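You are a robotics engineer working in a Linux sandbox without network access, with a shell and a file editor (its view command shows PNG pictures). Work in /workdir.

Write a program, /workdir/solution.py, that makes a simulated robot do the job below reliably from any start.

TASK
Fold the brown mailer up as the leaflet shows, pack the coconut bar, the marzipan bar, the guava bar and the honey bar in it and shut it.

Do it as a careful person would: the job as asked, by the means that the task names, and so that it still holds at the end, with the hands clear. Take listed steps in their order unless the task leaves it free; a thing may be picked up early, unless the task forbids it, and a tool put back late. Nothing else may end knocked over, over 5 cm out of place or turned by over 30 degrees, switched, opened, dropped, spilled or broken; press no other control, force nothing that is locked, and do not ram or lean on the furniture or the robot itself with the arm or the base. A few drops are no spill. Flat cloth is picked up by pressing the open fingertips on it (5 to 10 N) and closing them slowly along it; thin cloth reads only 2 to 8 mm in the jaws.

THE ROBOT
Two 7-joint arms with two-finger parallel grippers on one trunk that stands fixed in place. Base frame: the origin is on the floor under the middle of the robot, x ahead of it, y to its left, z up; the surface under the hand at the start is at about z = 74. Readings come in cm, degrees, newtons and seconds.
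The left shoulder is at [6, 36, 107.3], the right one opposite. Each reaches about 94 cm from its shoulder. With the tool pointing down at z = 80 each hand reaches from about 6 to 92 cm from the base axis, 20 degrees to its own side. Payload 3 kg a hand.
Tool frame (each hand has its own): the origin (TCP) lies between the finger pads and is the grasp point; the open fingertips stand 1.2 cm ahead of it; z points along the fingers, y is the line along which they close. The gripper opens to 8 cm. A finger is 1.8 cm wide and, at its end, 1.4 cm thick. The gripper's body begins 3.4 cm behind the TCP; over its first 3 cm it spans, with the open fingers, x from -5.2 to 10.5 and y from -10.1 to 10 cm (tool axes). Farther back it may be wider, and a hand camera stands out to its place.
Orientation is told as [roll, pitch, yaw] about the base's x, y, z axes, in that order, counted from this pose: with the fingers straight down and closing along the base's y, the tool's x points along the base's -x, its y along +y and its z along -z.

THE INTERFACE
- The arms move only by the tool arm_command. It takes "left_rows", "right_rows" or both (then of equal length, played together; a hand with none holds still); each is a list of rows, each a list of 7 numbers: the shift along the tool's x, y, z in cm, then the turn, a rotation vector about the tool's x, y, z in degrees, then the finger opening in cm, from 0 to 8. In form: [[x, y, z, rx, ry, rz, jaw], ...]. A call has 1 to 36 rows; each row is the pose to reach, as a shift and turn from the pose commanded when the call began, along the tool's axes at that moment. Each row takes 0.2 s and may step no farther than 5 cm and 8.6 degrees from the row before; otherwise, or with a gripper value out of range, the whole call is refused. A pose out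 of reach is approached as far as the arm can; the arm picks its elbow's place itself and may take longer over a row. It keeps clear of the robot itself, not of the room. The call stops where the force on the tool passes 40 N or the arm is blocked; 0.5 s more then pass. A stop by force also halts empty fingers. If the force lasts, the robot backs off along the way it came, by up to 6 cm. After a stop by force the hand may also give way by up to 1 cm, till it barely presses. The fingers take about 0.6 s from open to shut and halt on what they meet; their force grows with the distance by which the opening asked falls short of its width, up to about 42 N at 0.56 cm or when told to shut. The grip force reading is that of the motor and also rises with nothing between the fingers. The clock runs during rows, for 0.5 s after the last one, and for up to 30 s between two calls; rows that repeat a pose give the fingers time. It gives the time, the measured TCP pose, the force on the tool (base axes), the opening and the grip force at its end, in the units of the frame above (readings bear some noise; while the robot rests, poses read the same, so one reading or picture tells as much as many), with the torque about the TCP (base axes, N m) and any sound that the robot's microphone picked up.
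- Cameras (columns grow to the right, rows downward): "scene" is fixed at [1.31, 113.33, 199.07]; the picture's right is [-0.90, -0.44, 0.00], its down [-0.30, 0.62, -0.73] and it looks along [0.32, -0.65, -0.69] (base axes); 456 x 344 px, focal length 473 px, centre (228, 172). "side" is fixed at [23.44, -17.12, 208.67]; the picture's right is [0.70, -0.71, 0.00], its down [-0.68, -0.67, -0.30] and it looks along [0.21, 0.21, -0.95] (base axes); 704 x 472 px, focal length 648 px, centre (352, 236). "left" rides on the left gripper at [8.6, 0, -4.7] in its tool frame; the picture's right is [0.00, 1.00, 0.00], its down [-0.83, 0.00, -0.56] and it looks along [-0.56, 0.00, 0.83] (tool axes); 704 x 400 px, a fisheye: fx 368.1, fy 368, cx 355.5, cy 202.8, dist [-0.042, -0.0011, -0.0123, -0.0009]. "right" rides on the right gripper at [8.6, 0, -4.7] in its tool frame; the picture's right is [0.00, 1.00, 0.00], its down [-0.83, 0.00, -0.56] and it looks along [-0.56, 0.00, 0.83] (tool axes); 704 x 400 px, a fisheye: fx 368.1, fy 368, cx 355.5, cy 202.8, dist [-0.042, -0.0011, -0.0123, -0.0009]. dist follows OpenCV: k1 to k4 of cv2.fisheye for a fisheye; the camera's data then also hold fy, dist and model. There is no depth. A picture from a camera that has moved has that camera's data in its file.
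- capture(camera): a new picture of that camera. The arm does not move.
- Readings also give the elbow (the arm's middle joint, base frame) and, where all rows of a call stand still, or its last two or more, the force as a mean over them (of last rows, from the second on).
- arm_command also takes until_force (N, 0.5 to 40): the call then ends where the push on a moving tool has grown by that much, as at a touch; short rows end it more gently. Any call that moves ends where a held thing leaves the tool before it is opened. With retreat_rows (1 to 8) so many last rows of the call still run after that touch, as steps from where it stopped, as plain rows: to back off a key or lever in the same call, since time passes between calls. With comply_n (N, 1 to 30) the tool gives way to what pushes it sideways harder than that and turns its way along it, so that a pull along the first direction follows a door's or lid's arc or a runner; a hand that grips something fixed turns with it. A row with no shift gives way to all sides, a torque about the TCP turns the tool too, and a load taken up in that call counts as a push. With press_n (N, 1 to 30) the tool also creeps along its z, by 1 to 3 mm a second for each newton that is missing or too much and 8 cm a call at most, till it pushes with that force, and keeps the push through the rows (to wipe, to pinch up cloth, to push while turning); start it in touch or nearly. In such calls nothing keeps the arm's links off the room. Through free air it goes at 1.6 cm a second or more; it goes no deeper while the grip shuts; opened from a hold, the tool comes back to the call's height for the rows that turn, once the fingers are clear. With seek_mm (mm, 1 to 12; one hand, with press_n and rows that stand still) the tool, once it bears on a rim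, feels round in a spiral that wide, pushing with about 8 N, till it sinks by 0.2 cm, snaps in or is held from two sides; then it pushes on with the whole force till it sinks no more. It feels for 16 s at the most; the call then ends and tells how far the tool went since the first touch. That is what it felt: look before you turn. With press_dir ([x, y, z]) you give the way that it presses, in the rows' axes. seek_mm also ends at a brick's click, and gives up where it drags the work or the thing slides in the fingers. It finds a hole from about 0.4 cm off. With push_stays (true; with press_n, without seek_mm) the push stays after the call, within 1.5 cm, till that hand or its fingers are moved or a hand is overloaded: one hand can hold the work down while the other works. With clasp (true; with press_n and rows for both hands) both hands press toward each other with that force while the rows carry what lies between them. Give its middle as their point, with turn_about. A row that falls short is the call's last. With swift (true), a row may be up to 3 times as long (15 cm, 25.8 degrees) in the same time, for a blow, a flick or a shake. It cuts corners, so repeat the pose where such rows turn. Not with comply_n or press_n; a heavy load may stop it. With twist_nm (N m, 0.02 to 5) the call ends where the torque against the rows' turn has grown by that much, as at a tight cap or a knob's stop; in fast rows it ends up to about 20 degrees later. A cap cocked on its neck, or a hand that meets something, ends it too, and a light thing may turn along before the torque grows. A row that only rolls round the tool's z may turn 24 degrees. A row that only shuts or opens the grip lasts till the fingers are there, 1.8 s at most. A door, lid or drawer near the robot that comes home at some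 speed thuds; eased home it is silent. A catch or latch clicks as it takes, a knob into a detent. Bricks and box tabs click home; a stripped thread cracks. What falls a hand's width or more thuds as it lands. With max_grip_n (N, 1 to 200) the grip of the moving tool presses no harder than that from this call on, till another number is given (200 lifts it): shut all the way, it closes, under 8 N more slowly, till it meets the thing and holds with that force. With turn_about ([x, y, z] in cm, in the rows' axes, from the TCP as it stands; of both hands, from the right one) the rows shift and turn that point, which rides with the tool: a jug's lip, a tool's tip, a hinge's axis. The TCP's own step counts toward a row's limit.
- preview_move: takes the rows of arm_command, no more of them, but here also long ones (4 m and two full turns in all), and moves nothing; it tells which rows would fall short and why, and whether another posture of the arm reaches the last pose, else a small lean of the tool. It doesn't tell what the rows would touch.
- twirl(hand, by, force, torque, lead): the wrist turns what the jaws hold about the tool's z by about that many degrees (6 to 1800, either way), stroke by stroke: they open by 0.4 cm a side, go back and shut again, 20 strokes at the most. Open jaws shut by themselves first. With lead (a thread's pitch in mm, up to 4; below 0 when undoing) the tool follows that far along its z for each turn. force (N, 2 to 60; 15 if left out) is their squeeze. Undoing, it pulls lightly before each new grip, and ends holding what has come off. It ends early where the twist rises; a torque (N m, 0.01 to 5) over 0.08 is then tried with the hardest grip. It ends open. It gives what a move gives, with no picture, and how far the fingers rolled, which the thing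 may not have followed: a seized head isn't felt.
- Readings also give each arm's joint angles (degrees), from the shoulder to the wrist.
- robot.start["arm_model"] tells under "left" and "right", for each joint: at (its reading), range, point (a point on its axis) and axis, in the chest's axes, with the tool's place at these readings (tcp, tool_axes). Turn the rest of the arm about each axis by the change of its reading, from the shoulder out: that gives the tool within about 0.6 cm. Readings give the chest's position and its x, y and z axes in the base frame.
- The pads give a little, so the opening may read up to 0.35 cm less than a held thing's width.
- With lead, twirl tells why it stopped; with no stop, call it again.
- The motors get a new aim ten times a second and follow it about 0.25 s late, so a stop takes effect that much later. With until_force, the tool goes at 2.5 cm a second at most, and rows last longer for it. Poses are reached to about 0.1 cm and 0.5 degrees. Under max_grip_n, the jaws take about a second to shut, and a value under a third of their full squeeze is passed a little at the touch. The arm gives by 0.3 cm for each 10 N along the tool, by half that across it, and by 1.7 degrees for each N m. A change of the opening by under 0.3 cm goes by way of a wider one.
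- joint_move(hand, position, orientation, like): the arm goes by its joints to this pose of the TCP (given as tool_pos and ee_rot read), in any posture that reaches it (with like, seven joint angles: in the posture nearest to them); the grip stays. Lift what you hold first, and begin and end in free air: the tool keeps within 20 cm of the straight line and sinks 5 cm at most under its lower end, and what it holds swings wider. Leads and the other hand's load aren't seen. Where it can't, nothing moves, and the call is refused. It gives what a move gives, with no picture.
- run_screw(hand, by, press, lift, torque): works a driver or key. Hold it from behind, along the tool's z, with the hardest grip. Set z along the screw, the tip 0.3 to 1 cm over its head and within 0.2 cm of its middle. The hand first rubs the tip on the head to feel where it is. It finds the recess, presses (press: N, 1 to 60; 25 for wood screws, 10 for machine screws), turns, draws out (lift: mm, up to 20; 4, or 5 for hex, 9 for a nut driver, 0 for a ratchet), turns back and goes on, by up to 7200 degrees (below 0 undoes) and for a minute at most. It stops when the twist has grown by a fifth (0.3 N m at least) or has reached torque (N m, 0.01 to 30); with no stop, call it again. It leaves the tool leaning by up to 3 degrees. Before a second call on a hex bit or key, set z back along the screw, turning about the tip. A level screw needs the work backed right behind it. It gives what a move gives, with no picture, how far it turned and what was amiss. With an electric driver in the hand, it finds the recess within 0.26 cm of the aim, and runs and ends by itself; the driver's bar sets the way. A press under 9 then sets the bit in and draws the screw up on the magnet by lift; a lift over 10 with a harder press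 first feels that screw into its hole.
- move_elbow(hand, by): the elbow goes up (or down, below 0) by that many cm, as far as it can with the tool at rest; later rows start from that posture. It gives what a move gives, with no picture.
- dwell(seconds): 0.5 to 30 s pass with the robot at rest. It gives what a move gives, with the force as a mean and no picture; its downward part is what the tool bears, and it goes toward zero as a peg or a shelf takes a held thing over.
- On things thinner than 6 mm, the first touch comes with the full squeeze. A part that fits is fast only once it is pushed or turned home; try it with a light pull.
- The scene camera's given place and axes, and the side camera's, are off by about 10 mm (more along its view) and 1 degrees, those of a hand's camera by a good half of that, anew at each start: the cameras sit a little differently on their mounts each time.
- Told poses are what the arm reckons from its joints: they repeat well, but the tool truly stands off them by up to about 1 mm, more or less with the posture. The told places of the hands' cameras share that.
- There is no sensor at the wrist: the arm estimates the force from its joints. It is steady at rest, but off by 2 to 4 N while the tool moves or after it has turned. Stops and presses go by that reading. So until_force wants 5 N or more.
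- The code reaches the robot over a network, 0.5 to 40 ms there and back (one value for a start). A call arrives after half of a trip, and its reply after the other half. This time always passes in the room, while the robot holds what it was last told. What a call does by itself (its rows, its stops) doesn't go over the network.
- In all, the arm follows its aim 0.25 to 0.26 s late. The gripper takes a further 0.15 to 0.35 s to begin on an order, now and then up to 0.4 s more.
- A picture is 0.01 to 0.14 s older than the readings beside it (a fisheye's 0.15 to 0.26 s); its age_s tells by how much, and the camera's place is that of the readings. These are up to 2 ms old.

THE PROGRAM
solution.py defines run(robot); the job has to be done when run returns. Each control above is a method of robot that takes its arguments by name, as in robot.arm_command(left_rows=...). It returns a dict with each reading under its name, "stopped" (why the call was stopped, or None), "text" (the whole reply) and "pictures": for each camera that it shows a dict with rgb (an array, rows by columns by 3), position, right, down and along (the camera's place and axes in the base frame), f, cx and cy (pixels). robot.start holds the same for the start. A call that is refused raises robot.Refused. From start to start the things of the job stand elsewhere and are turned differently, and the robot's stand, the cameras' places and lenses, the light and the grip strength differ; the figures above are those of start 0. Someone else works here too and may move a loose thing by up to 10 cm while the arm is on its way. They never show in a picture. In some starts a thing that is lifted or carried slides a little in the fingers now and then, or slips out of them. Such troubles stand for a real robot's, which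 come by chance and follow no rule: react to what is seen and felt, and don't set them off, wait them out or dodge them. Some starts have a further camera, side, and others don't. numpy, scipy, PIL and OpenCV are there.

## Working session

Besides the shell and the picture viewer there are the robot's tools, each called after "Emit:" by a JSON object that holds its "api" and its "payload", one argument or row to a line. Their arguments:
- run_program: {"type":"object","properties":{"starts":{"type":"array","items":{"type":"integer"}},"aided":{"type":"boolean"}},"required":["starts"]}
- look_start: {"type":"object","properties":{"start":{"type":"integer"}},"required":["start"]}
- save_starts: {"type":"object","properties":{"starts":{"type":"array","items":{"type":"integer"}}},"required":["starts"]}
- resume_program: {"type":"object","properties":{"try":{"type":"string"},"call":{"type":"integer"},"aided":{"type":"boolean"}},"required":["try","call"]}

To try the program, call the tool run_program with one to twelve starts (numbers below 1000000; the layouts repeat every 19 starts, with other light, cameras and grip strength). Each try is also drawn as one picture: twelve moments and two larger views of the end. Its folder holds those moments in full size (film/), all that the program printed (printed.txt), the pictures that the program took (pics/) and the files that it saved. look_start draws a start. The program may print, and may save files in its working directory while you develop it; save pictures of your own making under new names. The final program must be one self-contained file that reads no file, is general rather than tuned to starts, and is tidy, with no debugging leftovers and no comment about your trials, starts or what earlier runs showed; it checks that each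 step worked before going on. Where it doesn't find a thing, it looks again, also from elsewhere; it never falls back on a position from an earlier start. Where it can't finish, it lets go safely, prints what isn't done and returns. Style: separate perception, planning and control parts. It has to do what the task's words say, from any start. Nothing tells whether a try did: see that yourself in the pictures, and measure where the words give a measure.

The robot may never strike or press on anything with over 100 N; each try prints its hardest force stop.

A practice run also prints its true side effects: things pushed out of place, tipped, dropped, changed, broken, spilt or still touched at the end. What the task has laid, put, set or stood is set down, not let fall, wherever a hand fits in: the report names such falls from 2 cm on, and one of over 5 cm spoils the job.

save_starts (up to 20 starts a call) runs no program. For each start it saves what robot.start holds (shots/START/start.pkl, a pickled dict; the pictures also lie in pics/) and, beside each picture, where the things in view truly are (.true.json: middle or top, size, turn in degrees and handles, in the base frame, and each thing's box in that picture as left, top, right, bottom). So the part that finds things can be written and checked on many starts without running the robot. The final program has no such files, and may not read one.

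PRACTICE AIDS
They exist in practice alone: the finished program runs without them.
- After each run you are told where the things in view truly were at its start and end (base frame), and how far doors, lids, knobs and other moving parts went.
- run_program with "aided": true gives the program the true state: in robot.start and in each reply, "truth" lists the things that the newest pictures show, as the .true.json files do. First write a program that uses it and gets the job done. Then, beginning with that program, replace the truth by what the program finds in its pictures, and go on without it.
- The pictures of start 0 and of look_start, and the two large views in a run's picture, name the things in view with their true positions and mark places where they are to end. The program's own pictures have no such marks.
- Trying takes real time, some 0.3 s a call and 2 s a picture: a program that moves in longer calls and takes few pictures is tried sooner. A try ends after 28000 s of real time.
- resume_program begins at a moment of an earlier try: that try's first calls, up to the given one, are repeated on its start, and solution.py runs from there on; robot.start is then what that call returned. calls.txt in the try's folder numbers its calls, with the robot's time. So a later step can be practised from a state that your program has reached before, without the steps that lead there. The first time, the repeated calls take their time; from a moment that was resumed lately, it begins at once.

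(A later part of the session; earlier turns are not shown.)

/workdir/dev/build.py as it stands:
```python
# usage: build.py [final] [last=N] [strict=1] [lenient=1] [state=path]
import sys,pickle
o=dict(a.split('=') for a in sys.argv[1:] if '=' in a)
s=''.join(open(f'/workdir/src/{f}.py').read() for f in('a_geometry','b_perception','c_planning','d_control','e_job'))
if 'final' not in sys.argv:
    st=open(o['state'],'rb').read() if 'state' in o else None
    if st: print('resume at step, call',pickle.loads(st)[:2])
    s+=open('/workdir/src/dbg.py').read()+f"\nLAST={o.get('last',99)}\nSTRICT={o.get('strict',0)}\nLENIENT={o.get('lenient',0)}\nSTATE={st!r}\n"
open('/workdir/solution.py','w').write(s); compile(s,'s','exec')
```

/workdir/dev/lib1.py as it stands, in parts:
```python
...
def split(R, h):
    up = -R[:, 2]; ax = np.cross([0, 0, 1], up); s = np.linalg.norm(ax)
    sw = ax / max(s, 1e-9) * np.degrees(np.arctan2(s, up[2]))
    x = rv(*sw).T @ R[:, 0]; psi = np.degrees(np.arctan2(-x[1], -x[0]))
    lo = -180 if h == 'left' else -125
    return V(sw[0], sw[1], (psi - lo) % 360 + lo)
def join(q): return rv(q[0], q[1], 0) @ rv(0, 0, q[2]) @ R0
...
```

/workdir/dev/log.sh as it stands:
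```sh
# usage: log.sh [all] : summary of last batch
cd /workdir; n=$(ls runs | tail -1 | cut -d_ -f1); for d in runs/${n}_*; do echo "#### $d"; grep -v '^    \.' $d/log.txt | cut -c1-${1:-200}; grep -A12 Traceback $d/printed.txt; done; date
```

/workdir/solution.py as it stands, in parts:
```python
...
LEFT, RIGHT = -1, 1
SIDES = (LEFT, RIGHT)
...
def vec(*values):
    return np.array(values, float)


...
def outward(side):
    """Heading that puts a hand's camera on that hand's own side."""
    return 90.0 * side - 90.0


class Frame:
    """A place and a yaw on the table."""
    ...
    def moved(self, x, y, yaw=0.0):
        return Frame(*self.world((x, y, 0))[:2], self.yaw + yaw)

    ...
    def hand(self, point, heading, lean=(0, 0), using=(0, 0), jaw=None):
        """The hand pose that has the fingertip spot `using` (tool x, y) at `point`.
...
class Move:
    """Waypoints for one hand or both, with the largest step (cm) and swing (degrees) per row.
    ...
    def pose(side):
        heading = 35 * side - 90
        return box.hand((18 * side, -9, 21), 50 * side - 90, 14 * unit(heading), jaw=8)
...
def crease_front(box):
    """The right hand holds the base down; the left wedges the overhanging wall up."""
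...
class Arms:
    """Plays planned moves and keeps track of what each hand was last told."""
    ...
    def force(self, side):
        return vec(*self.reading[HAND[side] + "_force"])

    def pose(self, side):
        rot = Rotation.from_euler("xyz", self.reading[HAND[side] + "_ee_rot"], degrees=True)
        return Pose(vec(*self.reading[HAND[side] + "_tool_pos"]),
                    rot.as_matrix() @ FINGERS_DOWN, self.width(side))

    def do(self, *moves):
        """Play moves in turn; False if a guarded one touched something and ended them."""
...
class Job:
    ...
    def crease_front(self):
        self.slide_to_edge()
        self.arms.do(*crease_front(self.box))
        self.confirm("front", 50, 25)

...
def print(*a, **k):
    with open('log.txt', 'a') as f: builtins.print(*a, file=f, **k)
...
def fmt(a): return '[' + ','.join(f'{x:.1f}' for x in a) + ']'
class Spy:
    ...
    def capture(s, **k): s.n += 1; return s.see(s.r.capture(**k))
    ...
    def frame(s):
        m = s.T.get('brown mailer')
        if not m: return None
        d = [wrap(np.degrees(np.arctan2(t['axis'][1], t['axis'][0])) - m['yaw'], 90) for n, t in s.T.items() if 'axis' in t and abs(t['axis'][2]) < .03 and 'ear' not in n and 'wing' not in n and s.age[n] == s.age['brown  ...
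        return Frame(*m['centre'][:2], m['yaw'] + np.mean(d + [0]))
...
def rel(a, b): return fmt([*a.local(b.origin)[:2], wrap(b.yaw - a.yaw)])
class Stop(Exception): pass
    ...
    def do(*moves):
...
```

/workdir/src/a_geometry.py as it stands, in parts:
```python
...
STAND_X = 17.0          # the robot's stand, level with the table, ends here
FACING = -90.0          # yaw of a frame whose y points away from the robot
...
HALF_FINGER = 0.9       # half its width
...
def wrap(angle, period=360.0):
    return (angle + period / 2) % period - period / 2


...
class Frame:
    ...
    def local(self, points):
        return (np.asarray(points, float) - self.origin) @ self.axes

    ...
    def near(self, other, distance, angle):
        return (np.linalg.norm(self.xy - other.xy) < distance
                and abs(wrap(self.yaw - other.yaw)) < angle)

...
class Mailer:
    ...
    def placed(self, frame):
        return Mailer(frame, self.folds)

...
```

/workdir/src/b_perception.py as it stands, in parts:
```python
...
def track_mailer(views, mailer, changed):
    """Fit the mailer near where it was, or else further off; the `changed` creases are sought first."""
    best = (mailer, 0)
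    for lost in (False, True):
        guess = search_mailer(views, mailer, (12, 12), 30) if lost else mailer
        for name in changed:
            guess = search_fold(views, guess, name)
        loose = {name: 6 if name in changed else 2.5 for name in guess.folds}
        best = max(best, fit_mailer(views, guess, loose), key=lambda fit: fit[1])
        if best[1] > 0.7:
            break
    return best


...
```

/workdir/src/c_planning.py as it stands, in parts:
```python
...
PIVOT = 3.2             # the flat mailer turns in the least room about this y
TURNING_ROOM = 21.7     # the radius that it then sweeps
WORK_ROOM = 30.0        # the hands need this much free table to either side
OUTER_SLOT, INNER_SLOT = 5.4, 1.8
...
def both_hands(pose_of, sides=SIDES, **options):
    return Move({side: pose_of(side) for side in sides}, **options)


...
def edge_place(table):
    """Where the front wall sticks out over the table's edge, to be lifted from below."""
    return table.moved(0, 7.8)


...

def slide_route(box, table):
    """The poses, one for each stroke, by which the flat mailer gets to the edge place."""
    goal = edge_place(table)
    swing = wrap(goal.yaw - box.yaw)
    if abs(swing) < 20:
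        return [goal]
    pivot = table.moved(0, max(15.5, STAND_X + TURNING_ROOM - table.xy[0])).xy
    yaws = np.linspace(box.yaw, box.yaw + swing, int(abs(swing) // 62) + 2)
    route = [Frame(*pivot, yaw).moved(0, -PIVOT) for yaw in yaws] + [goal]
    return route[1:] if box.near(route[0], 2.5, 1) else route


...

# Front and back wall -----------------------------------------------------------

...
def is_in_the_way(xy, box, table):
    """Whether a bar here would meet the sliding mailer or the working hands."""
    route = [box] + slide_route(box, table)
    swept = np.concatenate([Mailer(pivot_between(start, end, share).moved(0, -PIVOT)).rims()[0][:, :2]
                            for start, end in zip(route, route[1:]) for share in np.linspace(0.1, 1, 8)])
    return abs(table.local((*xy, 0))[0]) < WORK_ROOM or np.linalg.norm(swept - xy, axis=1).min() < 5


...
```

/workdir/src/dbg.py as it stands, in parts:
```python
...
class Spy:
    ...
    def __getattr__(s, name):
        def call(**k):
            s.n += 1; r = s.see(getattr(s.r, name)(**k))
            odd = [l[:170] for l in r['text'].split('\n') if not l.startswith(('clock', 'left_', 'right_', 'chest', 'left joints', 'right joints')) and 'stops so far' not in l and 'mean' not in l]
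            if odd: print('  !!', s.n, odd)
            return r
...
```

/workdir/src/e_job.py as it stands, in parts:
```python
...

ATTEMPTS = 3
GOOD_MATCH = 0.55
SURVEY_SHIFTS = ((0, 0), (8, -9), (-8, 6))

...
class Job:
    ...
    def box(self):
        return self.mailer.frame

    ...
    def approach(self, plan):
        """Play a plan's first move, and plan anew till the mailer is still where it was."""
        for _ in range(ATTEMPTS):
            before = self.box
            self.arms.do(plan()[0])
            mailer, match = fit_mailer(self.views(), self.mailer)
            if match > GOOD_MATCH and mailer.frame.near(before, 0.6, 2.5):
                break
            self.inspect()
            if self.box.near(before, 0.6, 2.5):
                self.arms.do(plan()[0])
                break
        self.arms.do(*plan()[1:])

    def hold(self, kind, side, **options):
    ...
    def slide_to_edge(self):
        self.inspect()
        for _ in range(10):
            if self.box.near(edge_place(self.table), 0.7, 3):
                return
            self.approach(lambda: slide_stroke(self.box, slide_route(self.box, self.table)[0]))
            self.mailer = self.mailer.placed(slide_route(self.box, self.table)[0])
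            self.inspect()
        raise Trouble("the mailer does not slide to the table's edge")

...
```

View /workdir/v/a.png

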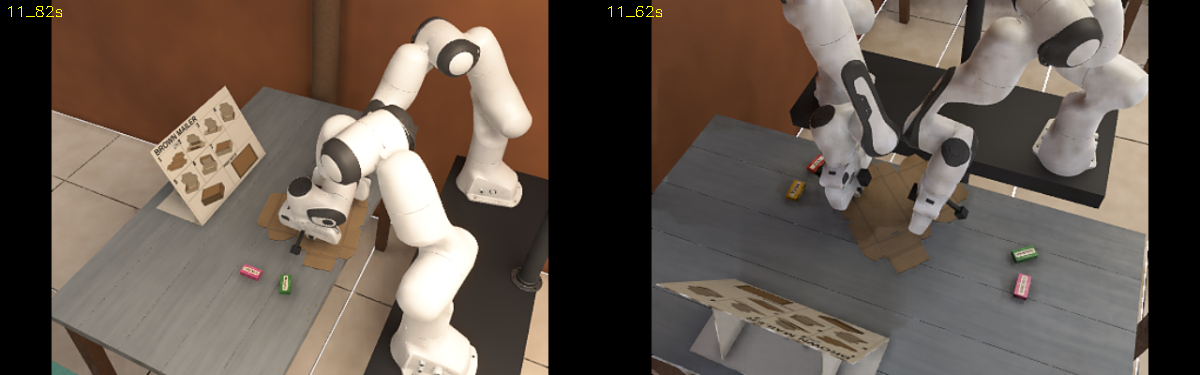

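```bash
cd /workdir && python3 dev/build.py && cat >> solution.py <<'E'
def run(robot):
    spy=Spy(robot); a=Arms(spy)
    def P(C,z,lean=15,jaw=0): return {s:C.hand((10*s,0,z),outward(s),(lean*s,0),(.9,0),jaw) for s in SIDES}
    a.do(Move(P(Frame(48,5,-90),8),wait=6,settle=True,max_grip_n=200))
    def trial(tag,z,step,lean=15,jaw=0,legs=((0,5),(4,0),(0,-5),(-4,0)),**o):
        spy.capture(camera='scene'); C=Frame(*spy.frame().moved(0,3.2).xy,-90); out=[]
        a.do(Move(P(C,1.5,lean,jaw),wait=5,settle=True))
        for d in legs:
            a.do(Move(P(C,z,lean,jaw),step=.5,wait=1)); G=C.moved(*d)
            try:
                a.do(Move(P(G,z,lean,jaw),step=step,**o)); C=G; out.append(str([np.round(a.force(s)@C.axes).astype(int).tolist() for s in SIDES]).replace(' ',''))
            except Trouble as t:
                out.append('STOP'); C=Frame(*(a.aim[-1].pos+a.aim[1].pos)[:2]/2,-90)
        a.do(Move(P(C,1.5,lean,jaw),settle=True)); spy.capture(camera='scene')
        print(tag,z,step,lean,jaw,*out,'slip',fmt(spy.frame().moved(0,3.2).xy-C.xy))
    trial('fine',-.1,.5,legs=[(0,1)]*4+[(1,0)]*3+[(0,-1)]*4+[(-1,0)]*3)
    trial('a',-.1,.8); trial('b',-.1,.3); trial('c',.1,.8); trial('d',.1,.3); trial('e',0,.8,22); trial('f',0,.8,15,4); trial('g',.1,1.5)
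E
```

```text
(no output)
```

Emit:
{"api": "resume_program", "payload": {
  "try": "042_start0",
  "call": 39,
  "aided": true
}}

```text
start 0: the program ran to its end; ended at 213 s after 117 calls; force stops 14, the hardest at 40 N; side effects: none; picture: runs/044_start0/film.png
truly, at the start (base frame, cm): brown mailer middle [46.9, 6.9, 74.1], turned -70.0 degrees; coconut bar middle [59.1, 29.3, 74.8], turned 174.0 degrees; brown mailer inside top [47.3, 7.1, 74.3], turned -70.0 degrees; marzipan bar middle [47.0, 33.0, 74.8], turned 114.0 degrees; guava bar middle [51.0, -27.0, 74.8], turned 122.0 degrees; honey bar middle [74.7, -16.6, 74.8], turned -131.0 degrees; brown mailer left back ear middle [49.8, 20.5, 74.1], turned to 0.0 degrees (shut 90.0, open 0.0); brown mailer left lid wing middle [57.5, 22.0, 74.1], turned to 0.0 degrees (shut 90.0, open 0.0); brown mailer left inner wall middle [40.7, 23.6, 74.1], turned to 0.0 degrees (shut 90.0, open 0.0); brown mailer left wall top middle [41.6, 21.1, 74.1], turned to 0.0 degrees (shut 90.0, open 0.0); brown mailer left outer wall middle [42.6, 18.5, 74.1], turned to -0.0 degrees (shut 90.0, open 0.0); brown mailer right inner wall middle [53.1, -9.7, 74.1], turned to 0.0 degrees (shut 90.0, open 0.0); brown mailer right wall top middle [52.2, -7.2, 74.1], turned to 0.0 degrees (shut 90.0, open 0.0); brown mailer left front ear middle [35.8, 15.3, 74.1], turned to -0.0 degrees (shut 90.0, open 0.0); brown mailer back wall middle [54.0, 9.6, 74.1], turned to -0.0 degrees (shut 90.0, open 0.0); brown mailer lid middle [61.0, 12.2, 74.1], turned to -0.0 degrees (shut 90.0, open 0.0)
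truly, at the end (base frame, cm): brown mailer middle [45.4, 0.4, 74.2], turned -74.0 degrees; coconut bar middle [58.4, 33.5, 74.8], turned -179.0 degrees; brown mailer inside top [45.8, 0.5, 74.3], turned -74.0 degrees; marzipan bar middle [47.0, 33.0, 74.8], turned 114.0 degrees; honey bar middle [63.1, -32.5, 74.8], turned -180.0 degrees; brown mailer left back ear middle [49.3, 13.7, 74.2], turned to 0.0 degrees (shut 90.0, open 0.0); brown mailer right outer wall middle [48.8, -11.4, 74.2], turned to 0.1 degrees (shut 90.0, open 0.0); brown mailer left outer wall middle [42.0, 12.2, 74.2], turned to -0.0 degrees (shut 90.0, open 0.0); brown mailer left wall top middle [41.2, 14.9, 74.2], turned to 0.3 degrees (shut 90.0, open 0.0); brown mailer right wall top middle [49.6, -14.1, 74.2], turned to 0.3 degrees (shut 90.0, open 0.0); brown mailer right front ear middle [41.4, -12.9, 74.2], turned to 0.5 degrees (shut 90.0, open 0.0); brown mailer right back ear middle [55.8, -8.8, 74.2], turned to 0.3 degrees (shut 90.0, open 0.0); brown mailer left inner wall middle [40.5, 17.5, 74.2], turned to 0.1 degrees (shut 90.0, open 0.0); brown mailer right inner wall middle [50.3, -16.7, 74.2], turned to 0.1 degrees (shut 90.0, open 0.0); brown mailer left lid wing middle [57.0, 14.6, 74.2], turned to 0.3 degrees (shut 90.0, open 0.0); brown mailer back wall middle [52.7, 2.5, 74.2], turned to 0.0 degrees (shut 90.0, open 0.0)
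truly, parts that move: brown mailer left back ear turns from 90 (shut) to 0 (open) degrees: 0 at the start, 0 to 0.3 on the way, 0 at the end; brown mailer left lid wing turns from 90 (shut) to 0 (open) degrees: 0 at the start, 0 to 0.3 on the way, 0.3 at the end; brown mailer left inner wall turns from 90 (shut) to 0 (open) degrees: 0 at the start, 0 to 0.1 on the way, 0.1 at the end; brown mailer left wall top turns from 90 (shut) to 0 (open) degrees: 0 at the start, 0 to 0.3 on the way, 0.3 at the end; brown mailer left outer wall turns from 90 (shut) to 0 (open) degrees: -0 at the start, -0 to 0.1 on the way, -0 at the end; brown mailer right inner wall turns from 90 (shut) to 0 (open) degrees: 0 at the start, 0 to 0.1 on the way, 0.1 at the end; brown mailer right wall top turns from 90 (shut) to 0 (open) degrees: 0 at the start, 0 to 0.3 on the way, 0.3 at the end; brown mailer left front ear turns from 90 (shut) to 0 (open) degrees: -0 at the start, -0 to -0 on the way, -0 at the end
```

```bash
cd /workdir && sh dev/log.sh 420 | sed 's/(the readings.*//'
```

```text
#### runs/044_start0
  !! 5 ['stopped in row 2 (right hand): the force on the tool passed its limit at 40 N 
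  !! 9 ['stopped in row 2 (left hand): the force on the tool passed its limit at 40 N 
  !! 11 ['stopped in row 2 (left hand): the force on the tool passed its limit at 40 N 
fine -0.1 0.5 15 0 STOP [[-2,-5,10],[3,-5,11]] STOP STOP [[-4,-2,10],[-4,2,6]] [[-5,-2,12],[-5,0,8]] [[-6,-2,12],[-7,-1,9]] [[0,4,10],[0,6,8]] [[-1,4,11],[3,6,9]] [[-1,3,10],[0,5,8]] [[0,4,10],[1,6,9]] [[5,-2,9],[7,1,9]] [[5,-2,11],[7,1,11]] [[3,-1,11],[6,-1,11]] slip [1.8,-0.1]
  !! 37 ['stopped in row 5 (right hand): the force on the tool passed its limit at 40 N 
  !! 43 ['stopped in row 6 (right hand): the force on the tool passed its limit at 40 N 
a -0.1 0.8 15 0 STOP [[-7,-1,12],[-4,1,9]] [[0,5,10],[1,5,10]] STOP slip [1.7,0.0]
  !! 55 ['stopped in row 10 (right hand): the force on the tool passed its limit at 40 N 
b -0.1 0.3 15 0 [[-2,-6,14],[2,-6,11]] [[-5,-2,12],[-5,2,9]] [[-1,4,9],[1,7,10]] STOP slip [1.2,0.3]
  !! 61 ['stopped in row 3 (left hand): the force on the tool passed its limit at 40 N 
c 0.1 0.8 15 0 STOP [[-3,0,5],[-3,1,6]] [[-1,2,5],[-1,5,6]] [[2,0,6],[8,-1,8]] slip [2.4,0.1]
  !! 79 ['stopped in row 14 (right hand): the force on the tool passed its limit at 40 N 
d 0.1 0.3 15 0 [[-2,-4,5],[0,-2,6]] [[-4,-1,8],[-4,1,6]] [[0,3,5],[1,5,5]] STOP slip [0.5,0.0]
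  !! 85 ['stopped in row 7 (right hand): the force on the tool passed its limit at 40 N 
  !! 91 ['stopped in row 3 (right hand): the force on the tool passed its limit at 40 N 
e 0 0.8 22 0 STOP [[-4,-1,7],[-5,1,8]] [[-1,2,7],[0,6,10]] STOP slip [1.4,0.5]
  !! 103 ['stopped in row 4 (right hand): the force on the tool passed its limit at 40 N 
f 0 0.8 15 4 [[-2,-3,6],[2,-5,8]] [[-3,-1,8],[-3,3,8]] [[-1,4,7],[0,6,8]] STOP slip [1.0,0.4]
  !! 109 ['stopped in row 4 (left hand): the force on the tool passed its limit at 40 N 
  !! 111 ['stopped in row 2 (left hand): the force on the tool passed its limit at 40 N 
  !! 115 ['stopped in row 3 (right hand): the force on the tool passed its limit at 40 N 
g 0.1 1.5 15 0 STOP STOP [[-1,2,4],[1,4,3]] STOP slip [1.3,-0.8]
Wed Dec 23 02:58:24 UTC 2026
```

```bash
cd /workdir && python3 dev/build.py && cat >> solution.py <<'E'
def run(robot):
    spy=Spy(robot); a=Arms(spy)
    def P(C,z,lean=15,jaw=0): return {s:C.hand((10*s,0,z),outward(s),(lean*s,0),(.9,0),jaw) for s in SIDES}
    a.do(Move(P(Frame(48,5,-90),8),wait=6,settle=True,max_grip_n=200))
    def leg(d,z=0,step=.8):
        F0=spy.frame(); C=Frame(*F0.moved(0,3.2).xy,-90-d[2]/2); G=Frame(*C.xy+d[:2],-90+d[2]/2)
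        a.do(Move(P(C,1.5),settle=True),Move(P(C,z),step=.5,wait=1)); r='ok'
        try: a.do(Move({s:[P(Frame(*C.xy+f*vec(*d[:2]),C.yaw+f*d[2]),z)[s] for f in(.25,.5,.75,1)] for s in SIDES},step=step,swing=3.6))
        except Trouble as t: r='STOP'
        F=spy.frame(); h=[a.pose(s).pos-P(C,z)[s].pos for s in SIDES]
        print(fmt([*F0.xy,F0.yaw]),d,r,'blank',fmt([*F.moved(0,3.2).xy-C.xy,F.yaw-F0.yaw]),'hands',*map(fmt,h))
        a.do(Move({s:a.aim[s]._replace(pos=a.aim[s].pos+(0,0,1.5)) for s in SIDES}))
    for d in [(4,0,0),(4,0,0),(2,-5,0)]+[(-3,0,0),(0,4,0),(3,0,0),(0,-4,0)]*2+[(0,0,-30),(0,0,30),(0,0,-20),(-12,0,0),(0,4,0),(6,0,0)]: leg(d)
E
```

```text
(no output)
```

Emit:
{"api": "resume_program", "payload": {
  "try": "042_start0",
  "call": 39,
  "aided": true
}}

```text
start 0: the program ran to its end; ended at 170 s after 69 calls; force stops 0; side effects: none; picture: runs/045_start0/film.png
truly, at the start (base frame, cm): brown mailer middle [46.9, 6.9, 74.1], turned -70.0 degrees; coconut bar middle [59.1, 29.3, 74.8], turned 174.0 degrees; brown mailer inside top [47.3, 7.1, 74.3], turned -70.0 degrees; marzipan bar middle [47.0, 33.0, 74.8], turned 114.0 degrees; guava bar middle [51.0, -27.0, 74.8], turned 122.0 degrees; honey bar middle [74.7, -16.6, 74.8], turned -131.0 degrees; brown mailer left back ear middle [49.8, 20.5, 74.1], turned to 0.0 degrees (shut 90.0, open 0.0); brown mailer left lid wing middle [57.5, 22.0, 74.1], turned to 0.0 degrees (shut 90.0, open 0.0); brown mailer left inner wall middle [40.7, 23.6, 74.1], turned to 0.0 degrees (shut 90.0, open 0.0); brown mailer left wall top middle [41.6, 21.1, 74.1], turned to 0.0 degrees (shut 90.0, open 0.0); brown mailer left outer wall middle [42.6, 18.5, 74.1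], turned to -0.0 degrees (shut 90.0, open 0.0); brown mailer right inner wall middle [53.1, -9.7, 74.1], turned to 0.0 degrees (shut 90.0, open 0.0); brown mailer right wall top middle [52.2, -7.2, 74.1], turned to 0.0 degrees (shut 90.0, open 0.0); brown mailer left front ear middle [35.8, 15.3, 74.1], turned to -0.0 degrees (shut 90.0, open 0.0); brown mailer back wall middle [54.0, 9.6, 74.1], turned to -0.0 degrees (shut 90.0, open 0.0); brown mailer lid middle [61.0, 12.2, 74.1], turned to -0.0 degrees (shut 90.0, open 0.0)
truly, at the end (base frame, cm): brown mailer middle [54.1, 8.0, 74.2], turned -87.0 degrees; coconut bar middle [58.4, 33.5, 74.8], turned -179.0 degrees; brown mailer inside top [54.5, 8.0, 74.3], turned -87.0 degrees; marzipan bar middle [47.0, 33.0, 74.8], turned 114.0 degrees; honey bar middle [63.1, -32.5, 74.8], turned -180.0 degrees; brown mailer right outer wall middle [54.7, -4.3, 74.2], turned to 0.0 degrees (shut 90.0, open 0.0); brown mailer left back ear middle [61.0, 20.1, 74.2], turned to 0.1 degrees (shut 90.0, open 0.0); brown mailer right back ear middle [62.1, -3.3, 74.2], turned to 0.3 degrees (shut 90.0, open 0.0); brown mailer left outer wall middle [53.5, 20.3, 74.2], turned to 0.0 degrees (shut 90.0, open 0.0); brown mailer right wall top middle [54.8, -7.1, 74.2], turned to 0.1 degrees (shut 90.0, open 0.0); brown mailer left wall top middle [53.3, 23.1, 74.2], turned to 0.1 degrees (shut 90.0, open 0.0); brown mailer right inner wall middle [54.9, -9.8, 74.2], turned to 0.0 degrees (shut 90.0, open 0.0); brown mailer left inner wall middle [53.2, 25.8, 74.2], turned to 0.0 degrees (shut 90.0, open 0.0); brown mailer back wall middle [61.7, 8.4, 74.2], turned to 0.0 degrees (shut 90.0, open 0.0); brown mailer right front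 ear middle [47.2, -4.0, 74.2], turned to 0.2 degrees (shut 90.0, open 0.0); brown mailer left lid wing middle [68.7, 19.2, 74.2], turned to 0.1 degrees (shut 90.0, open 0.0)
truly, parts that move: brown mailer left back ear turns from 90 (shut) to 0 (open) degrees: 0 at the start, 0 to 0.3 on the way, 0.1 at the end; brown mailer left lid wing turns from 90 (shut) to 0 (open) degrees: 0 at the start, 0 to 0.1 on the way, 0.1 at the end; brown mailer left inner wall turns from 90 (shut) to 0 (open) degrees: 0 at the start, 0 to 0 on the way, 0 at the end; brown mailer left wall top turns from 90 (shut) to 0 (open) degrees: 0 at the start, 0 to 0.1 on the way, 0.1 at the end; brown mailer left outer wall turns from 90 (shut) to 0 (open) degrees: -0 at the start, -0 to 0.1 on the way, 0 at the end; brown mailer right inner wall turns from 90 (shut) to 0 (open) degrees: 0 at the start, 0 to 0 on the way, 0 at the end; brown mailer right wall top turns from 90 (shut) to 0 (open) degrees: 0 at the start, 0 to 0.1 on the way, 0.1 at the end; brown mailer left front ear turns from 90 (shut) to 0 (open) degrees: -0 at the start, -0 to 0.2 on the way, 0.2 at the end
```

```bash
cd /workdir && sh dev/log.sh 420 | sed 's/: the force on.*//'
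```

```text
#### runs/045_start0
[46.9,6.9,-69.6] (4, 0, 0) ok blank [3.4,0.2,-0.5] hands [4.0,0.1,0.3] [4.0,0.0,0.3]
[50.3,7.1,-70.1] (4, 0, 0) ok blank [3.5,-0.0,-0.6] hands [3.9,-0.0,0.3] [4.0,-0.0,0.3]
[53.8,7.1,-70.7] (2, -5, 0) ok blank [1.8,-4.1,0.6] hands [2.0,-4.9,0.3] [1.9,-4.9,0.3]
[55.6,2.9,-70.1] (-3, 0, 0) ok blank [-1.9,0.0,0.0] hands [-2.9,0.0,0.3] [-2.8,-0.0,0.3]
[53.6,2.9,-70.1] (0, 4, 0) ok blank [0.2,3.5,0.0] hands [0.0,3.9,0.3] [0.0,3.9,0.3]
[53.8,6.4,-70.1] (3, 0, 0) ok blank [2.4,0.1,-0.6] hands [2.9,-0.0,0.3] [3.0,-0.0,0.3]
[56.2,6.5,-70.7] (0, -4, 0) ok blank [0.2,-3.3,0.0] hands [0.1,-3.9,0.3] [-0.0,-3.9,0.3]
[56.4,3.1,-70.7] (-3, 0, 0) ok blank [-2.0,0.1,-0.6] hands [-2.9,0.0,0.3] [-2.8,-0.1,0.3]
[54.3,3.2,-71.3] (0, 4, 0) ok blank [0.3,3.3,0.0] hands [0.1,3.9,0.3] [0.1,3.9,0.3]
[54.6,6.5,-71.3] (3, 0, 0) ok blank [2.5,0.1,-0.6] hands [3.0,-0.0,0.3] [2.9,-0.0,0.3]
[57.1,6.6,-71.9] (0, -4, 0) ok blank [0.2,-3.3,0.6] hands [-0.0,-3.8,0.3] [0.1,-3.9,0.3]
[57.3,3.3,-71.3] (0, 0, -30) ok blank [0.2,-0.0,-23.8] hands [5.0,0.0,0.3] [-4.8,-0.1,0.3]
[57.3,4.6,-95.1] (0, 0, 30) ok blank [0.1,0.1,24.6] hands [-4.8,0.1,0.3] [4.9,-0.1,0.3]
[57.6,3.3,-70.6] (0, 0, -20) ok blank [-0.0,-0.1,-14.8] hands [3.2,0.1,0.3] [-3.0,-0.1,0.3]
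[57.4,4.0,-85.5] (-12, 0, 0) ok blank [-9.0,-0.0,-0.5] hands [-11.9,-0.0,0.3] [-11.9,-0.0,0.3]
[48.3,4.0,-86.0] (0, 4, 0) ok blank [0.2,3.7,-1.1] hands [-0.0,3.9,0.3] [0.0,3.9,0.3]
[48.5,8.0,-87.6] (6, 0, 0) ok blank [5.6,0.0,0.5] hands [5.9,0.0,0.3] [6.0,0.0,0.3]
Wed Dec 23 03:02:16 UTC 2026
```

```bash
cd /workdir && python3 - <<'E'
s=open('src/c_planning.py').read()
a=s.index('def slide_route'); b=s.index('# Front and back wall')
s=s[:a]+'''def is_at_edge(box, table):
    x, y, _ = edge_place(table).local(box.origin)
    return abs(x) < 2 and abs(y) < 0.7 and abs(wrap(box.yaw - table.yaw)) < 3.5


def slide_route(box, table):
    """The poses by which the flat mailer gets to the edge place; it turns where there is room."""
    goal = edge_place(table)
    if abs(wrap(goal.yaw - box.yaw)) < 22:
        return [goal]
    pivot = table.moved(0, max(15.5, STAND_X + TURNING_ROOM - table.xy[0])).xy
    start, end = (Frame(*pivot, yaw).moved(0, -PIVOT) for yaw in (box.yaw, goal.yaw))
    return [end, goal] if box.near(start, 4, 1) else [start, end, goal]


def pivot_between(start, end, share):
    first, last = start.moved(0, PIVOT), end.moved(0, PIVOT)
    return Frame(*first.xy + share * (last.xy - first.xy), start.yaw + share * wrap(end.yaw - start.yaw))


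def next_stop(box, table):
    """As far along the route as one stroke takes the mailer."""
    goal = slide_route(box, table)[0]
    strokes = max(1, np.linalg.norm(goal.xy - box.xy) / 11, abs(wrap(goal.yaw - box.yaw)) / 50)
    return pivot_between(box, goal, 1 / strokes).moved(0, -PIVOT)


def slide_stroke(box, goal):
    """Both hands press on the flat mailer and slide it; they go further, as card lags behind."""
    def poses(side, shares, z):
        swing = wrap(goal.yaw - box.yaw) * SLIDE_EXCESS
        return [Frame(*pivot_between(box, goal, share * SLIDE_EXCESS).xy, FACING + swing * (share - 0.5)).hand(
            (10 * side, 0, z), outward(side), (15 * side, 0), (HALF_FINGER, 0), 0) for share in shares]
    return [both_hands(lambda side: poses(side, [0], 7), settle=True),
            both_hands(lambda side: poses(side, [0], 1.5), settle=True),
            both_hands(lambda side: poses(side, [0], -0.05), step=0.5, wait=1),
            both_hands(lambda side: poses(side, np.linspace(0, 1, 5)[1:], -0.05), step=0.5, until_force=22),
            both_hands(lambda side: poses(side, [1], 8))]


'''+s[b:]
s=s.replace("WORK_ROOM = 30.0 ","SLIDE_EXCESS = 1.2\nWORK_ROOM = 29.0 ").replace("np.linspace(0.1, 1, 8)","np.linspace(0.1, 1, 15)")
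open('src/c_planning.py','w').write(s)
s=open('src/e_job.py').read()
s=s.replace("""        for _ in range(10):
            if self.box.near(edge_place(self.table), 0.7, 3):
                return
            self.approach(lambda: slide_stroke(self.box, slide_route(self.box, self.table)[0]))
            self.mailer = self.mailer.placed(slide_route(self.box, self.table)[0])
""","""        for _ in range(MOST_STROKES):
            if is_at_edge(self.box, self.table):
                return
            self.approach(lambda: slide_stroke(self.box, next_stop(self.box, self.table)))
            self.mailer = self.mailer.placed(next_stop(self.box, self.table))
""")
s=s.replace("ATTEMPTS = 3\n","ATTEMPTS = 3\nMOST_STROKES = 20\n")
s=s.replace("        self.arms.do(*plan()[1:])\n","        for move in plan()[1:]:\n            self.arms.do(move)\n")
open('src/e_job.py','w').write(s)
s=open('src/b_perception.py').read()
s=s.replace("(12, 12), 30)","(12, 12), 60)")
open('src/b_perception.py','w').write(s)
s=open('src/dbg.py').read()
s=s.replace("odd = [l[:170] for","odd = [l.split(' (the readings')[0][:150] for")
open('src/dbg.py','w').write(s)
E
python3 dev/plans.py; python3 dev/build.py strict=1 lenient=1
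```

```text
ok 423.20000000000005
```

Emit:
{"api": "run_program", "payload": {
  "starts": [0,2],
  "aided": true
}}

```text
start 0: the program ran to its end; ended at 143 s after 98 calls; force stops 1, the hardest at 40 N; side effects: parcel is still touched; picture: runs/046_start0/film.png
truly, at the start (base frame, cm): brown mailer middle [46.9, 6.9, 74.1], turned -70.0 degrees; coconut bar middle [59.1, 29.3, 74.8], turned 174.0 degrees; brown mailer inside top [47.3, 7.1, 74.3], turned -70.0 degrees; marzipan bar middle [47.0, 33.0, 74.8], turned 114.0 degrees; guava bar middle [51.0, -27.0, 74.8], turned 122.0 degrees; honey bar middle [74.7, -16.6, 74.8], turned -131.0 degrees; brown mailer left back ear middle [49.8, 20.5, 74.1], turned to 0.0 degrees (shut 90.0, open 0.0); brown mailer left lid wing middle [57.5, 22.0, 74.1], turned to 0.0 degrees (shut 90.0, open 0.0); brown mailer left inner wall middle [40.7, 23.6, 74.1], turned to 0.0 degrees (shut 90.0, open 0.0); brown mailer left wall top middle [41.6, 21.1, 74.1], turned to 0.0 degrees (shut 90.0, open 0.0); brown mailer left outer wall middle [42.6, 18.5, 74.1], turned to -0.0 degrees (shut 90.0, open 0.0); brown mailer right inner wall middle [53.1, -9.7, 74.1], turned to 0.0 degrees (shut 90.0, open 0.0); brown mailer right wall top middle [52.2, -7.2, 74.1], turned to 0.0 degrees (shut 90.0, open 0.0); brown mailer left front ear middle [35.8, 15.3, 74.1], turned to -0.0 degrees (shut 90.0, open 0.0); brown mailer back wall middle [54.0, 9.6, 74.1], turned to -0.0 degrees (shut 90.0, open 0.0); brown mailer lid middle [61.0, 12.2, 74.1], turned to -0.0 degrees (shut 90.0, open 0.0)
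truly, at the end (base frame, cm): brown mailer middle [43.4, 0.2, 74.1], turned -89.0 degrees; coconut bar middle [58.5, 33.5, 74.8], turned -179.0 degrees; brown mailer inside top [43.8, 0.2, 74.3], turned -89.0 degrees; marzipan bar middle [47.0, 33.0, 74.8], turned 114.0 degrees; guava bar middle [51.4, -32.6, 74.8], turned 0.0 degrees; honey bar middle [63.1, -32.4, 74.8], turned -179.0 degrees; brown mailer front wall middle [35.9, 0.0, 74.2], turned to 1.3 degrees (shut 90.0, open 0.0); brown mailer back wall middle [51.1, 0.4, 74.2], turned to 0.1 degrees (shut 90.0, open 0.0); brown mailer left front ear middle [35.7, 11.7, 74.2], turned to 0.1 degrees (shut 90.0, open 0.0); brown mailer right front ear middle [36.3, -11.7, 74.2], turned to 0.0 degrees (shut 90.0, open 0.0); brown mailer left outer wall middle [43.1, 12.5, 74.2], turned to 0.0 degrees (shut 90.0, open 0.0); brown mailer right outer wall middle [43.8, -12.1, 74.2], turned to 0.0 degrees (shut 90.0, open 0.0); brown mailer left back ear middle [50.6, 12.1, 74.2], turned to 0.1 degrees (shut 90.0, open 0.0); brown mailer right back ear middle [51.2, -11.3, 74.2], turned to 0.0 degrees (shut 90.0, open 0.0); brown mailer left wall top middle [43.1, 15.3, 74.2], turned to -0.0 degrees (shut 90.0, open 0.0); brown mailer right wall top middle [43.8, -14.9, 74.2], turned to 0.1 degrees (shut 90.0, open 0.0)
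truly, parts that move: brown mailer left back ear turns from 90 (shut) to 0 (open) degrees: 0 at the start, 0 to 0.1 on the way, 0.1 at the end; brown mailer left lid wing turns from 90 (shut) to 0 (open) degrees: 0 at the start, 0 to 0 on the way, 0 at the end; brown mailer left inner wall turns from 90 (shut) to 0 (open) degrees: 0 at the start, 0 to 0 on the way, -0 at the end; brown mailer left wall top turns from 90 (shut) to 0 (open) degrees: 0 at the start, 0 to 0 on the way, -0 at the end; brown mailer left outer wall turns from 90 (shut) to 0 (open) degrees: -0 at the start, -0 to 0.1 on the way, 0 at the end; brown mailer right inner wall turns from 90 (shut) to 0 (open) degrees: 0 at the start, 0 to 0 on the way, 0 at the end; brown mailer right wall top turns from 90 (shut) to 0 (open) degrees: 0 at the start, 0 to 0.1 on the way, 0.1 at the end; brown mailer left front ear turns from 90 (shut) to 0 (open) degrees: -0 at the start, -0 to 0.1 on the way, 0.1 at the end

start 2: the program ran to its end; ended at 66 s after 54 calls; force stops 1, the hardest at 40 N; side effects: none; picture: runs/046_start2/film.png
truly, at the start (base frame, cm): brown mailer middle [41.3, -8.8, 74.1], turned 48.0 degrees; coconut bar middle [45.4, 18.2, 74.8], turned -131.0 degrees; brown mailer inside top [41.0, -8.5, 74.3], turned 48.0 degrees; marzipan bar middle [42.6, 32.0, 74.8], turned -54.0 degrees; guava bar middle [33.6, -31.0, 74.8], turned 166.0 degrees; honey bar middle [44.3, -29.1, 74.8], turned -20.0 degrees; brown mailer right inner wall middle [53.3, 4.3, 74.1], turned to 0.0 degrees (shut 90.0, open 0.0); brown mailer right wall top middle [51.5, 2.3, 74.1], turned to -0.0 degrees (shut 90.0, open 0.0); brown mailer right back ear middle [43.7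, 4.9, 74.1], turned to 0.0 degrees (shut 90.0, open 0.0); brown mailer right outer wall middle [49.6, 0.3, 74.1], turned to -0.0 degrees (shut 90.0, open 0.0); brown mailer right lid wing middle [37.2, 9.1, 74.1], turned to 0.0 degrees (shut 90.0, open 0.0); brown mailer left front ear middle [38.9, -22.5, 74.1], turned to -0.0 degrees (shut 90.0, open 0.0); brown mailer front wall middle [46.9, -13.9, 74.1], turned to 0.0 degrees (shut 90.0, open 0.0); brown mailer right front ear middle [54.7, -5.2, 74.1], turned to -0.0 degrees (shut 90.0, open 0.0); brown mailer left outer wall middle [33.0, -17.9, 74.1], turned to -0.0 degrees (shut 90.0, open 0.0); brown mailer left wall top middle [31.1, -19.9, 74.1], turned to 0.0 degrees (shut 90.0, open 0.0)
truly, at the end (base frame, cm): brown mailer middle [41.8, -7.6, 74.1], turned 47.0 degrees; coconut bar middle [51.5, 33.4, 74.8], turned 1.0 degrees; brown mailer inside top [41.5, -7.3, 74.3], turned 47.0 degrees; marzipan bar middle [42.6, 32.0, 74.8], turned -54.0 degrees; guava bar middle [33.6, -31.0, 74.8], turned 166.0 degrees; honey bar middle [44.3, -29.1, 74.8], turned -20.0 degrees; brown mailer left front ear middle [39.3, -21.2, 74.2], turned to 0.2 degrees (shut 90.0, open 0.0); brown mailer right lid wing middle [37.8, 10.4, 74.2], turned to 0.3 degrees (shut 90.0, open 0.0); brown mailer left outer wall middle [33.4, -16.6, 74.2], turned to 0.2 degrees (shut 90.0, open 0.0); brown mailer front wall middle [47.3, -12.7, 74.2], turned to 0.2 degrees (shut 90.0, open 0.0); brown mailer left wall top middle [31.5, -18.6, 74.2], turned to -0.0 degrees (shut 90.0, open 0.0); brown mailer right back ear middle [44.3, 6.1, 74.2], turned to 0.3 degrees (shut 90.0, open 0.0); brown mailer left inner wall middle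 [29.7, -20.6, 74.2], turned to -0.0 degrees (shut 90.0, open 0.0); brown mailer left back ear middle [28.4, -11.0, 74.2], turned to 0.2 degrees (shut 90.0, open 0.0); brown mailer back wall middle [36.2, -2.4, 74.1], turned to -0.0 degrees (shut 90.0, open 0.0); brown mailer lid middle [30.8, 2.7, 74.2], turned to 0.0 degrees (shut 90.0, open 0.0)
truly, parts that move: brown mailer right inner wall turns from 90 (shut) to 0 (open) degrees: 0 at the start, 0 to 0 on the way, -0 at the end; brown mailer right wall top turns from 90 (shut) to 0 (open) degrees: -0 at the start, -0 to -0 on the way, -0 at the end; brown mailer right back ear turns from 90 (shut) to 0 (open) degrees: 0 at the start, 0 to 0.3 on the way, 0.3 at the end; brown mailer right outer wall turns from 90 (shut) to 0 (open) degrees: -0 at the start, -0 to 0.2 on the way, 0.2 at the end; brown mailer right lid wing turns from 90 (shut) to 0 (open) degrees: 0 at the start, 0 to 0.3 on the way, 0.3 at the end; brown mailer left front ear turns from 90 (shut) to 0 (open) degrees: -0 at the start, -0 to 0.2 on the way, 0.2 at the end; brown mailer front wall turns from 90 (shut) to 0 (open) degrees: 0 at the start, 0 to 0.2 on the way, 0.2 at the end; brown mailer right front ear turns from 90 (shut) to 0 (open) degrees: -0 at the start, -0 to -0 on the way, -0 at the end
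```

```bash
cd /workdir && sh dev/log.sh
```

```text
#### runs/046_start0
== 0 find the mailer and the bars call 0 t=0
  table [34.7,0.3,-89.5] box [46.9,7.0,-69.7]
  bars
== 1 make room on the table call 9 t=8
== 2 crease the front wall call 39 t=69
  look 42 q=0.97 0s moved [0.0,0.0,-0.0] err [-0.0,0.0,-0.1] F=-1
  !! 48 ["stopped in row 5 (left hand): the force on the tool changed by as much as was asked; the commanded pose now lies on the row's line, as far along as th"]
  look 52 q=0.94 1s moved [-5.9,4.1,17.5] err [-0.0,-0.0,-0.0] F=-0(0)
  !! 58 ["stopped in row 4 (left hand): the force on the tool changed by as much as was asked; the commanded pose now lies on the row's line, as far along as th"]
  look 62 q=0.94 1s moved [-5.4,3.7,15.8] err [-0.1,-0.1,0.1] F=0(0)
  !! 68 ["stopped in row 6 (left hand): the force on the tool changed by as much as was asked; the commanded pose now lies on the row's line, as far along as th"]
  look 72 q=0.95 1s moved [-4.5,3.2,12.7] err [-0.1,0.0,-0.1] F=1(0)
  !! 78 ["stopped in row 3 (left hand): the force on the tool changed by as much as was asked; the commanded pose now lies on the row's line, as far along as th"]
  look 82 q=0.94 1s moved [-4.0,3.0,11.5] err [-0.0,-0.0,-0.1] F=12(0)
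  !! 88 ["stopped in row 18 (left hand): the force on the tool changed by as much as was asked; the commanded pose now lies on the row's line, as far along as t"]
  look 92 q=0.91 1s moved [0.3,0.5,0.6] err [-0.0,0.0,0.0] F=1(0)
  !! 96 ['stopped in row 6 (right hand): the force on the tool passed its limit at 40 N']
TROUBLE the arm was stopped: stopped in row 6 (right hand): the force on the tool passed its limit
  folds lbe=0 lw=0 li=-0 lt=-0 lo=0 ri=0 rt=0 lfe=0 B=0 L=-0 ro=0 rfe=0 rbe=0 T=-0 rw=0 F=1
#### runs/046_start2
== 0 find the mailer and the bars call 0 t=0
  table [25.0,0.2,-89.5] box [41.3,-8.8,47.5]
  bars
== 1 make room on the table call 9 t=8
== 2 crease the front wall call 19 t=31
  look 22 q=0.92 0s moved [-0.1,0.0,-0.2] err [-0.1,0.0,-0.2] F=-0(0)
  !! 28 ["stopped in row 3 (right hand): the force on the tool changed by as much as was asked; the commanded pose now lies on the row's line, as far along as t"]
  look 32 q=0.95 1s moved [-5.8,-3.4,0.1] err [-0.0,0.0,0.1] F=1(0)
  !! 38 ["stopped in row 3 (right hand): the force on the tool changed by as much as was asked; the commanded pose now lies on the row's line, as far along as t"]
  look 42 q=0.96 1s moved [-5.3,-3.2,-0.2] err [-0.0,0.0,0.2] F=1(0)
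  !! 48 ['stopped in row 3 (right hand): the force on the tool passed its limit at 40 N']
~~~~~~^^^^^^^^^^^^^^^^^^^^^
  File "solution.py", line 361, in fit_mailer
    values = least_squares(residuals, values, x_scale=spread, max_nfev=8).x
             ~~~~~~~~~~~~~^^^^^^^^^^^^^^^^^^^^^^^^^^^^^^^^^^^^^^^^^^^^^^^
    return func(*args, **kwargs)
    raise ValueError("Residuals are not finite in the initial point.")
ValueError: Residuals are not finite in the initial point.

  folds ri=-0 rt=-0 rbe=0 ro=0 rw=0 lfe=0 F=0 rfe=-0 lo=0 lt=-0 li=-0 L=0 B=-0 T=-0 lbe=0
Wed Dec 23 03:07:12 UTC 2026
```

```bash
cd /workdir && grep -B4 '!! 96' runs/046_start0/log.txt; grep -B1 -E '!! [2-8]8' runs/046_start?/log.txt | grep -v '!!' | cut -c24-100; grep hold runs/010_start0/log.txt; python3 dev/build.py && cat >> solution.py <<'E'
def run(robot):
    spy=Spy(robot); a=Arms(spy); spy.capture(camera='scene'); F=spy.frame()
    def tr(tag,poses,s=RIGHT):
        o=[]
        for p in poses:
            try: a.do(Move(p))
            except Trouble: o.append('STOP'); break
            o.append('/'.join(str(np.round(a.force(s)@F.axes).astype(int).tolist()).replace(' ','')[1:-1] for s in p)+f"@{(a.pose(s).pos-p[s].pos)[2]:.2f}")
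        print(tag,*o,rel(F,spy.frame()),spy.T['brown mailer']['centre'][2])
    for y,jaw,lean in((0,4,22),(0,4,22),(2,0,22),(2,4,0)):
        P=lambda z:{RIGHT:F.hand((0,y,z),90,(0,lean),(.9,0),jaw)}
        a.do(Move(P(1.5),settle=True,wait=4)); tr((y,jaw,lean),[P(z) for z in(.3,.1,-.1,-.3,-.5,-.65,-.65,-.65,-.65,-.65)]); a.do(Move(P(1.5)))
    a.do(Move({RIGHT:F.hand((0,3,8),90,(0,22)),LEFT:F.hand((0,-11,8),-90,(0,-22))})); a.do(crease_front(F)[-1])
    for yaw,d in((10,(.2,0)),(10,(.2,0)),(0,(-.2,0)),(10,(0,.2))):
        F=spy.frame(); C=F.moved(0,3.2,yaw)
        P=lambda k,z:{s:C.moved(*vec(*d)*k).hand((10*s,0,z),outward(s),(15*s,0),(.9,0),0) for s in SIDES}
        a.do(Move(P(0,6)),Move(P(0,1.5),settle=True),Move(P(0,-.05),step=.5)); tr((yaw,d),[P(k,-.05) for k in range(10)]); a.do(Move(P(9,4)))
E
```

```text
  look 92 q=0.91 1s moved [0.3,0.5,0.6] err [-0.0,0.0,0.0] F=1(0)
    .93/0 l[2,0,-2]j4.03 r[0,2,0]j4.00 [0.0,-0.0,-0.0] 
    .94/1 l[2,1,-2]j4.03 r[0,4,0]j4.00 [0.0,-0.0,-0.0] 
    .95/2 l[1,1,-2]j4.03 r[5,-3,24]j4.00 [0.0,-0.0,-0.0] 
  !! 96 ['stopped in row 6 (right hand): the force on the tool passed its limit at 40 N']
-    .47/0 l[-1,-3,11]j0.00 r[0,-1,6]j0.00 [0.0,-0.0,0.1] 

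-    .57/0 l[0,-1,8]j0.00 r[0,-4,10]j0.00 [0.0,0.0,0.0] 

-    .67/0 l[-1,-2,8]j0.00 r[2,-1,7]j0.00 [0.1,0.1,-0.1] 

-    .77/0 l[-3,-2,9]j0.00 r[0,-2,6]j0.00 [0.1,-0.0,0.1] 

-    .87/0 l[0,-1,8]j0.00 r[-1,-2,8]j0.00 [0.0,0.0,0.1] 

-    .27/0 l[-3,2,9]j0.00 r[1,0,15]j0.00 [0.1,-0.0,0.1] 

-    .37/0 l[0,2,12]j0.00 r[-2,2,13]j0.00 [0.0,-0.0,-0.1] 

-    .47/0 l[0,3,12]j0.00 r[-1,0,11]j0.00 [0.0,-0.0,-0.2] 
#12 hold lf[0,0,1]j4.05 rf[8,-4,28]j4.00|[-0.1,0.0,-0.0] y0 t0| 
```

Emit:
{"api": "resume_program", "payload": {
  "try": "046_start0",
  "call": 95,
  "aided": true
}}

```text
start 0: the program crashed; ended at 206 s after 72 calls; force stops 3, the hardest at 40 N; side effects: parcel left side is still touched; picture: runs/047_start0/film.png
truly, at the start (base frame, cm): brown mailer middle [46.9, 6.9, 74.1], turned -70.0 degrees; coconut bar middle [59.1, 29.3, 74.8], turned 174.0 degrees; brown mailer inside top [47.3, 7.1, 74.3], turned -70.0 degrees; marzipan bar middle [47.0, 33.0, 74.8], turned 114.0 degrees; guava bar middle [51.0, -27.0, 74.8], turned 122.0 degrees; honey bar middle [74.7, -16.6, 74.8], turned -131.0 degrees; brown mailer left back ear middle [49.8, 20.5, 74.1], turned to 0.0 degrees (shut 90.0, open 0.0); brown mailer left lid wing middle [57.5, 22.0, 74.1], turned to 0.0 degrees (shut 90.0, open 0.0); brown mailer left inner wall middle [40.7, 23.6, 74.1], turned to 0.0 degrees (shut 90.0, open 0.0); brown mailer left wall top middle [41.6, 21.1, 74.1], turned to 0.0 degrees (shut 90.0, open 0.0); brown mailer left outer wall middle [42.6, 18.5, 74.1], turned to -0.0 degrees (shut 90.0, open 0.0); brown mailer right inner wall middle [53.1, -9.7, 74.1], turned to 0.0 degrees (shut 90.0, open 0.0); brown mailer right wall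 top middle [52.2, -7.2, 74.1], turned to 0.0 degrees (shut 90.0, open 0.0); brown mailer left front ear middle [35.8, 15.3, 74.1], turned to -0.0 degrees (shut 90.0, open 0.0); brown mailer back wall middle [54.0, 9.6, 74.1], turned to -0.0 degrees (shut 90.0, open 0.0); brown mailer lid middle [61.0, 12.2, 74.1], turned to -0.0 degrees (shut 90.0, open 0.0)
truly, at the end (base frame, cm): brown mailer middle [43.4, -0.9, 74.2], turned -88.0 degrees; coconut bar middle [58.5, 33.5, 74.8], turned -179.0 degrees; brown mailer inside top [43.8, -0.9, 74.3], turned -88.0 degrees; marzipan bar middle [47.0, 33.0, 74.8], turned 114.0 degrees; guava bar middle [51.4, -32.6, 74.8], turned 0.0 degrees; honey bar middle [63.1, -32.4, 74.8], turned -179.0 degrees; brown mailer left outer wall middle [43.1, 11.4, 74.2], turned to 0.0 degrees (shut 90.0, open 0.0); brown mailer right outer wall middle [43.8, -13.2, 74.2], turned to 0.1 degrees (shut 90.0, open 0.0); brown mailer left back ear middle [50.6, 11.0, 74.2], turned to 0.1 degrees (shut 90.0, open 0.0); brown mailer right back ear middle [51.2, -12.4, 74.2], turned to 0.1 degrees (shut 90.0, open 0.0); brown mailer left wall top middle [43.0, 14.2, 74.2], turned to -0.0 degrees (shut 90.0, open 0.0); brown mailer right wall top middle [43.9, -16.0, 74.2], turned to 0.1 degrees (shut 90.0, open 0.0); brown mailer left inner wall middle [42.9, 16.9, 74.2], turned to -0.0 degrees (shut 90.0, open 0.0); brown mailer right inner wall middle [43.9, -18.7, 74.2], turned to 0.0 degrees (shut 90.0, open 0.0); brown mailer back wall middle [51.0, -0.7, 74.2], turned to 0.0 degrees (shut 90.0, open 0.0); brown mailer left front ear middle [35.6, 10.6, 74.2], turned to 0.1 degrees (shut 90.0, open 0.0)
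truly, parts that move: brown mailer left back ear turns from 90 (shut) to 0 (open) degrees: 0 at the start, 0 to 0.1 on the way, 0.1 at the end; brown mailer left lid wing turns from 90 (shut) to 0 (open) degrees: 0 at the start, 0 to 0 on the way, 0 at the end; brown mailer left inner wall turns from 90 (shut) to 0 (open) degrees: 0 at the start, 0 to 0 on the way, -0 at the end; brown mailer left wall top turns from 90 (shut) to 0 (open) degrees: 0 at the start, 0 to 0 on the way, -0 at the end; brown mailer left outer wall turns from 90 (shut) to 0 (open) degrees: -0 at the start, -0 to 0.1 on the way, 0 at the end; brown mailer right inner wall turns from 90 (shut) to 0 (open) degrees: 0 at the start, 0 to 0 on the way, 0 at the end; brown mailer right wall top turns from 90 (shut) to 0 (open) degrees: 0 at the start, 0 to 0.1 on the way, 0.1 at the end; brown mailer left front ear turns from 90 (shut) to 0 (open) degrees: -0 at the start, -0 to 0.1 on the way, 0.1 at the end
Traceback (most recent call last):
  File "solution.py", line 1469, in run
    a.do(Move(P(0,6)),Move(P(0,1.5),settle=True),Move(P(0,-.05),step=.5)); tr((yaw,d),[P(k,-.05) for k in range(10)]); a.do(Move(P(9,4)))
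    ~~~~^^^^^^^^^^^^^^^^^^^^^^^^^^^^^^^^^^^^^^^^^^^^^^^^^^^^^^^^^^^^^^^^^
  File "solution.py", line 1024, in do
    if not self._play(self._rows(move), move.options):
           ~~~~~~~~~~^^^^^^^^^^^^^^^^^^^^^^^^^^^^^^^^
  File "solution.py", line 1068, in _play
    raise Trouble("the arm was stopped: " + stopped)
<run_path>.Trouble: the arm was stopped: stopped in row 4 (right hand): the force on the tool passed its limit at 40 N (the readings are from after the stop); the commanded pose is now the measured one
```

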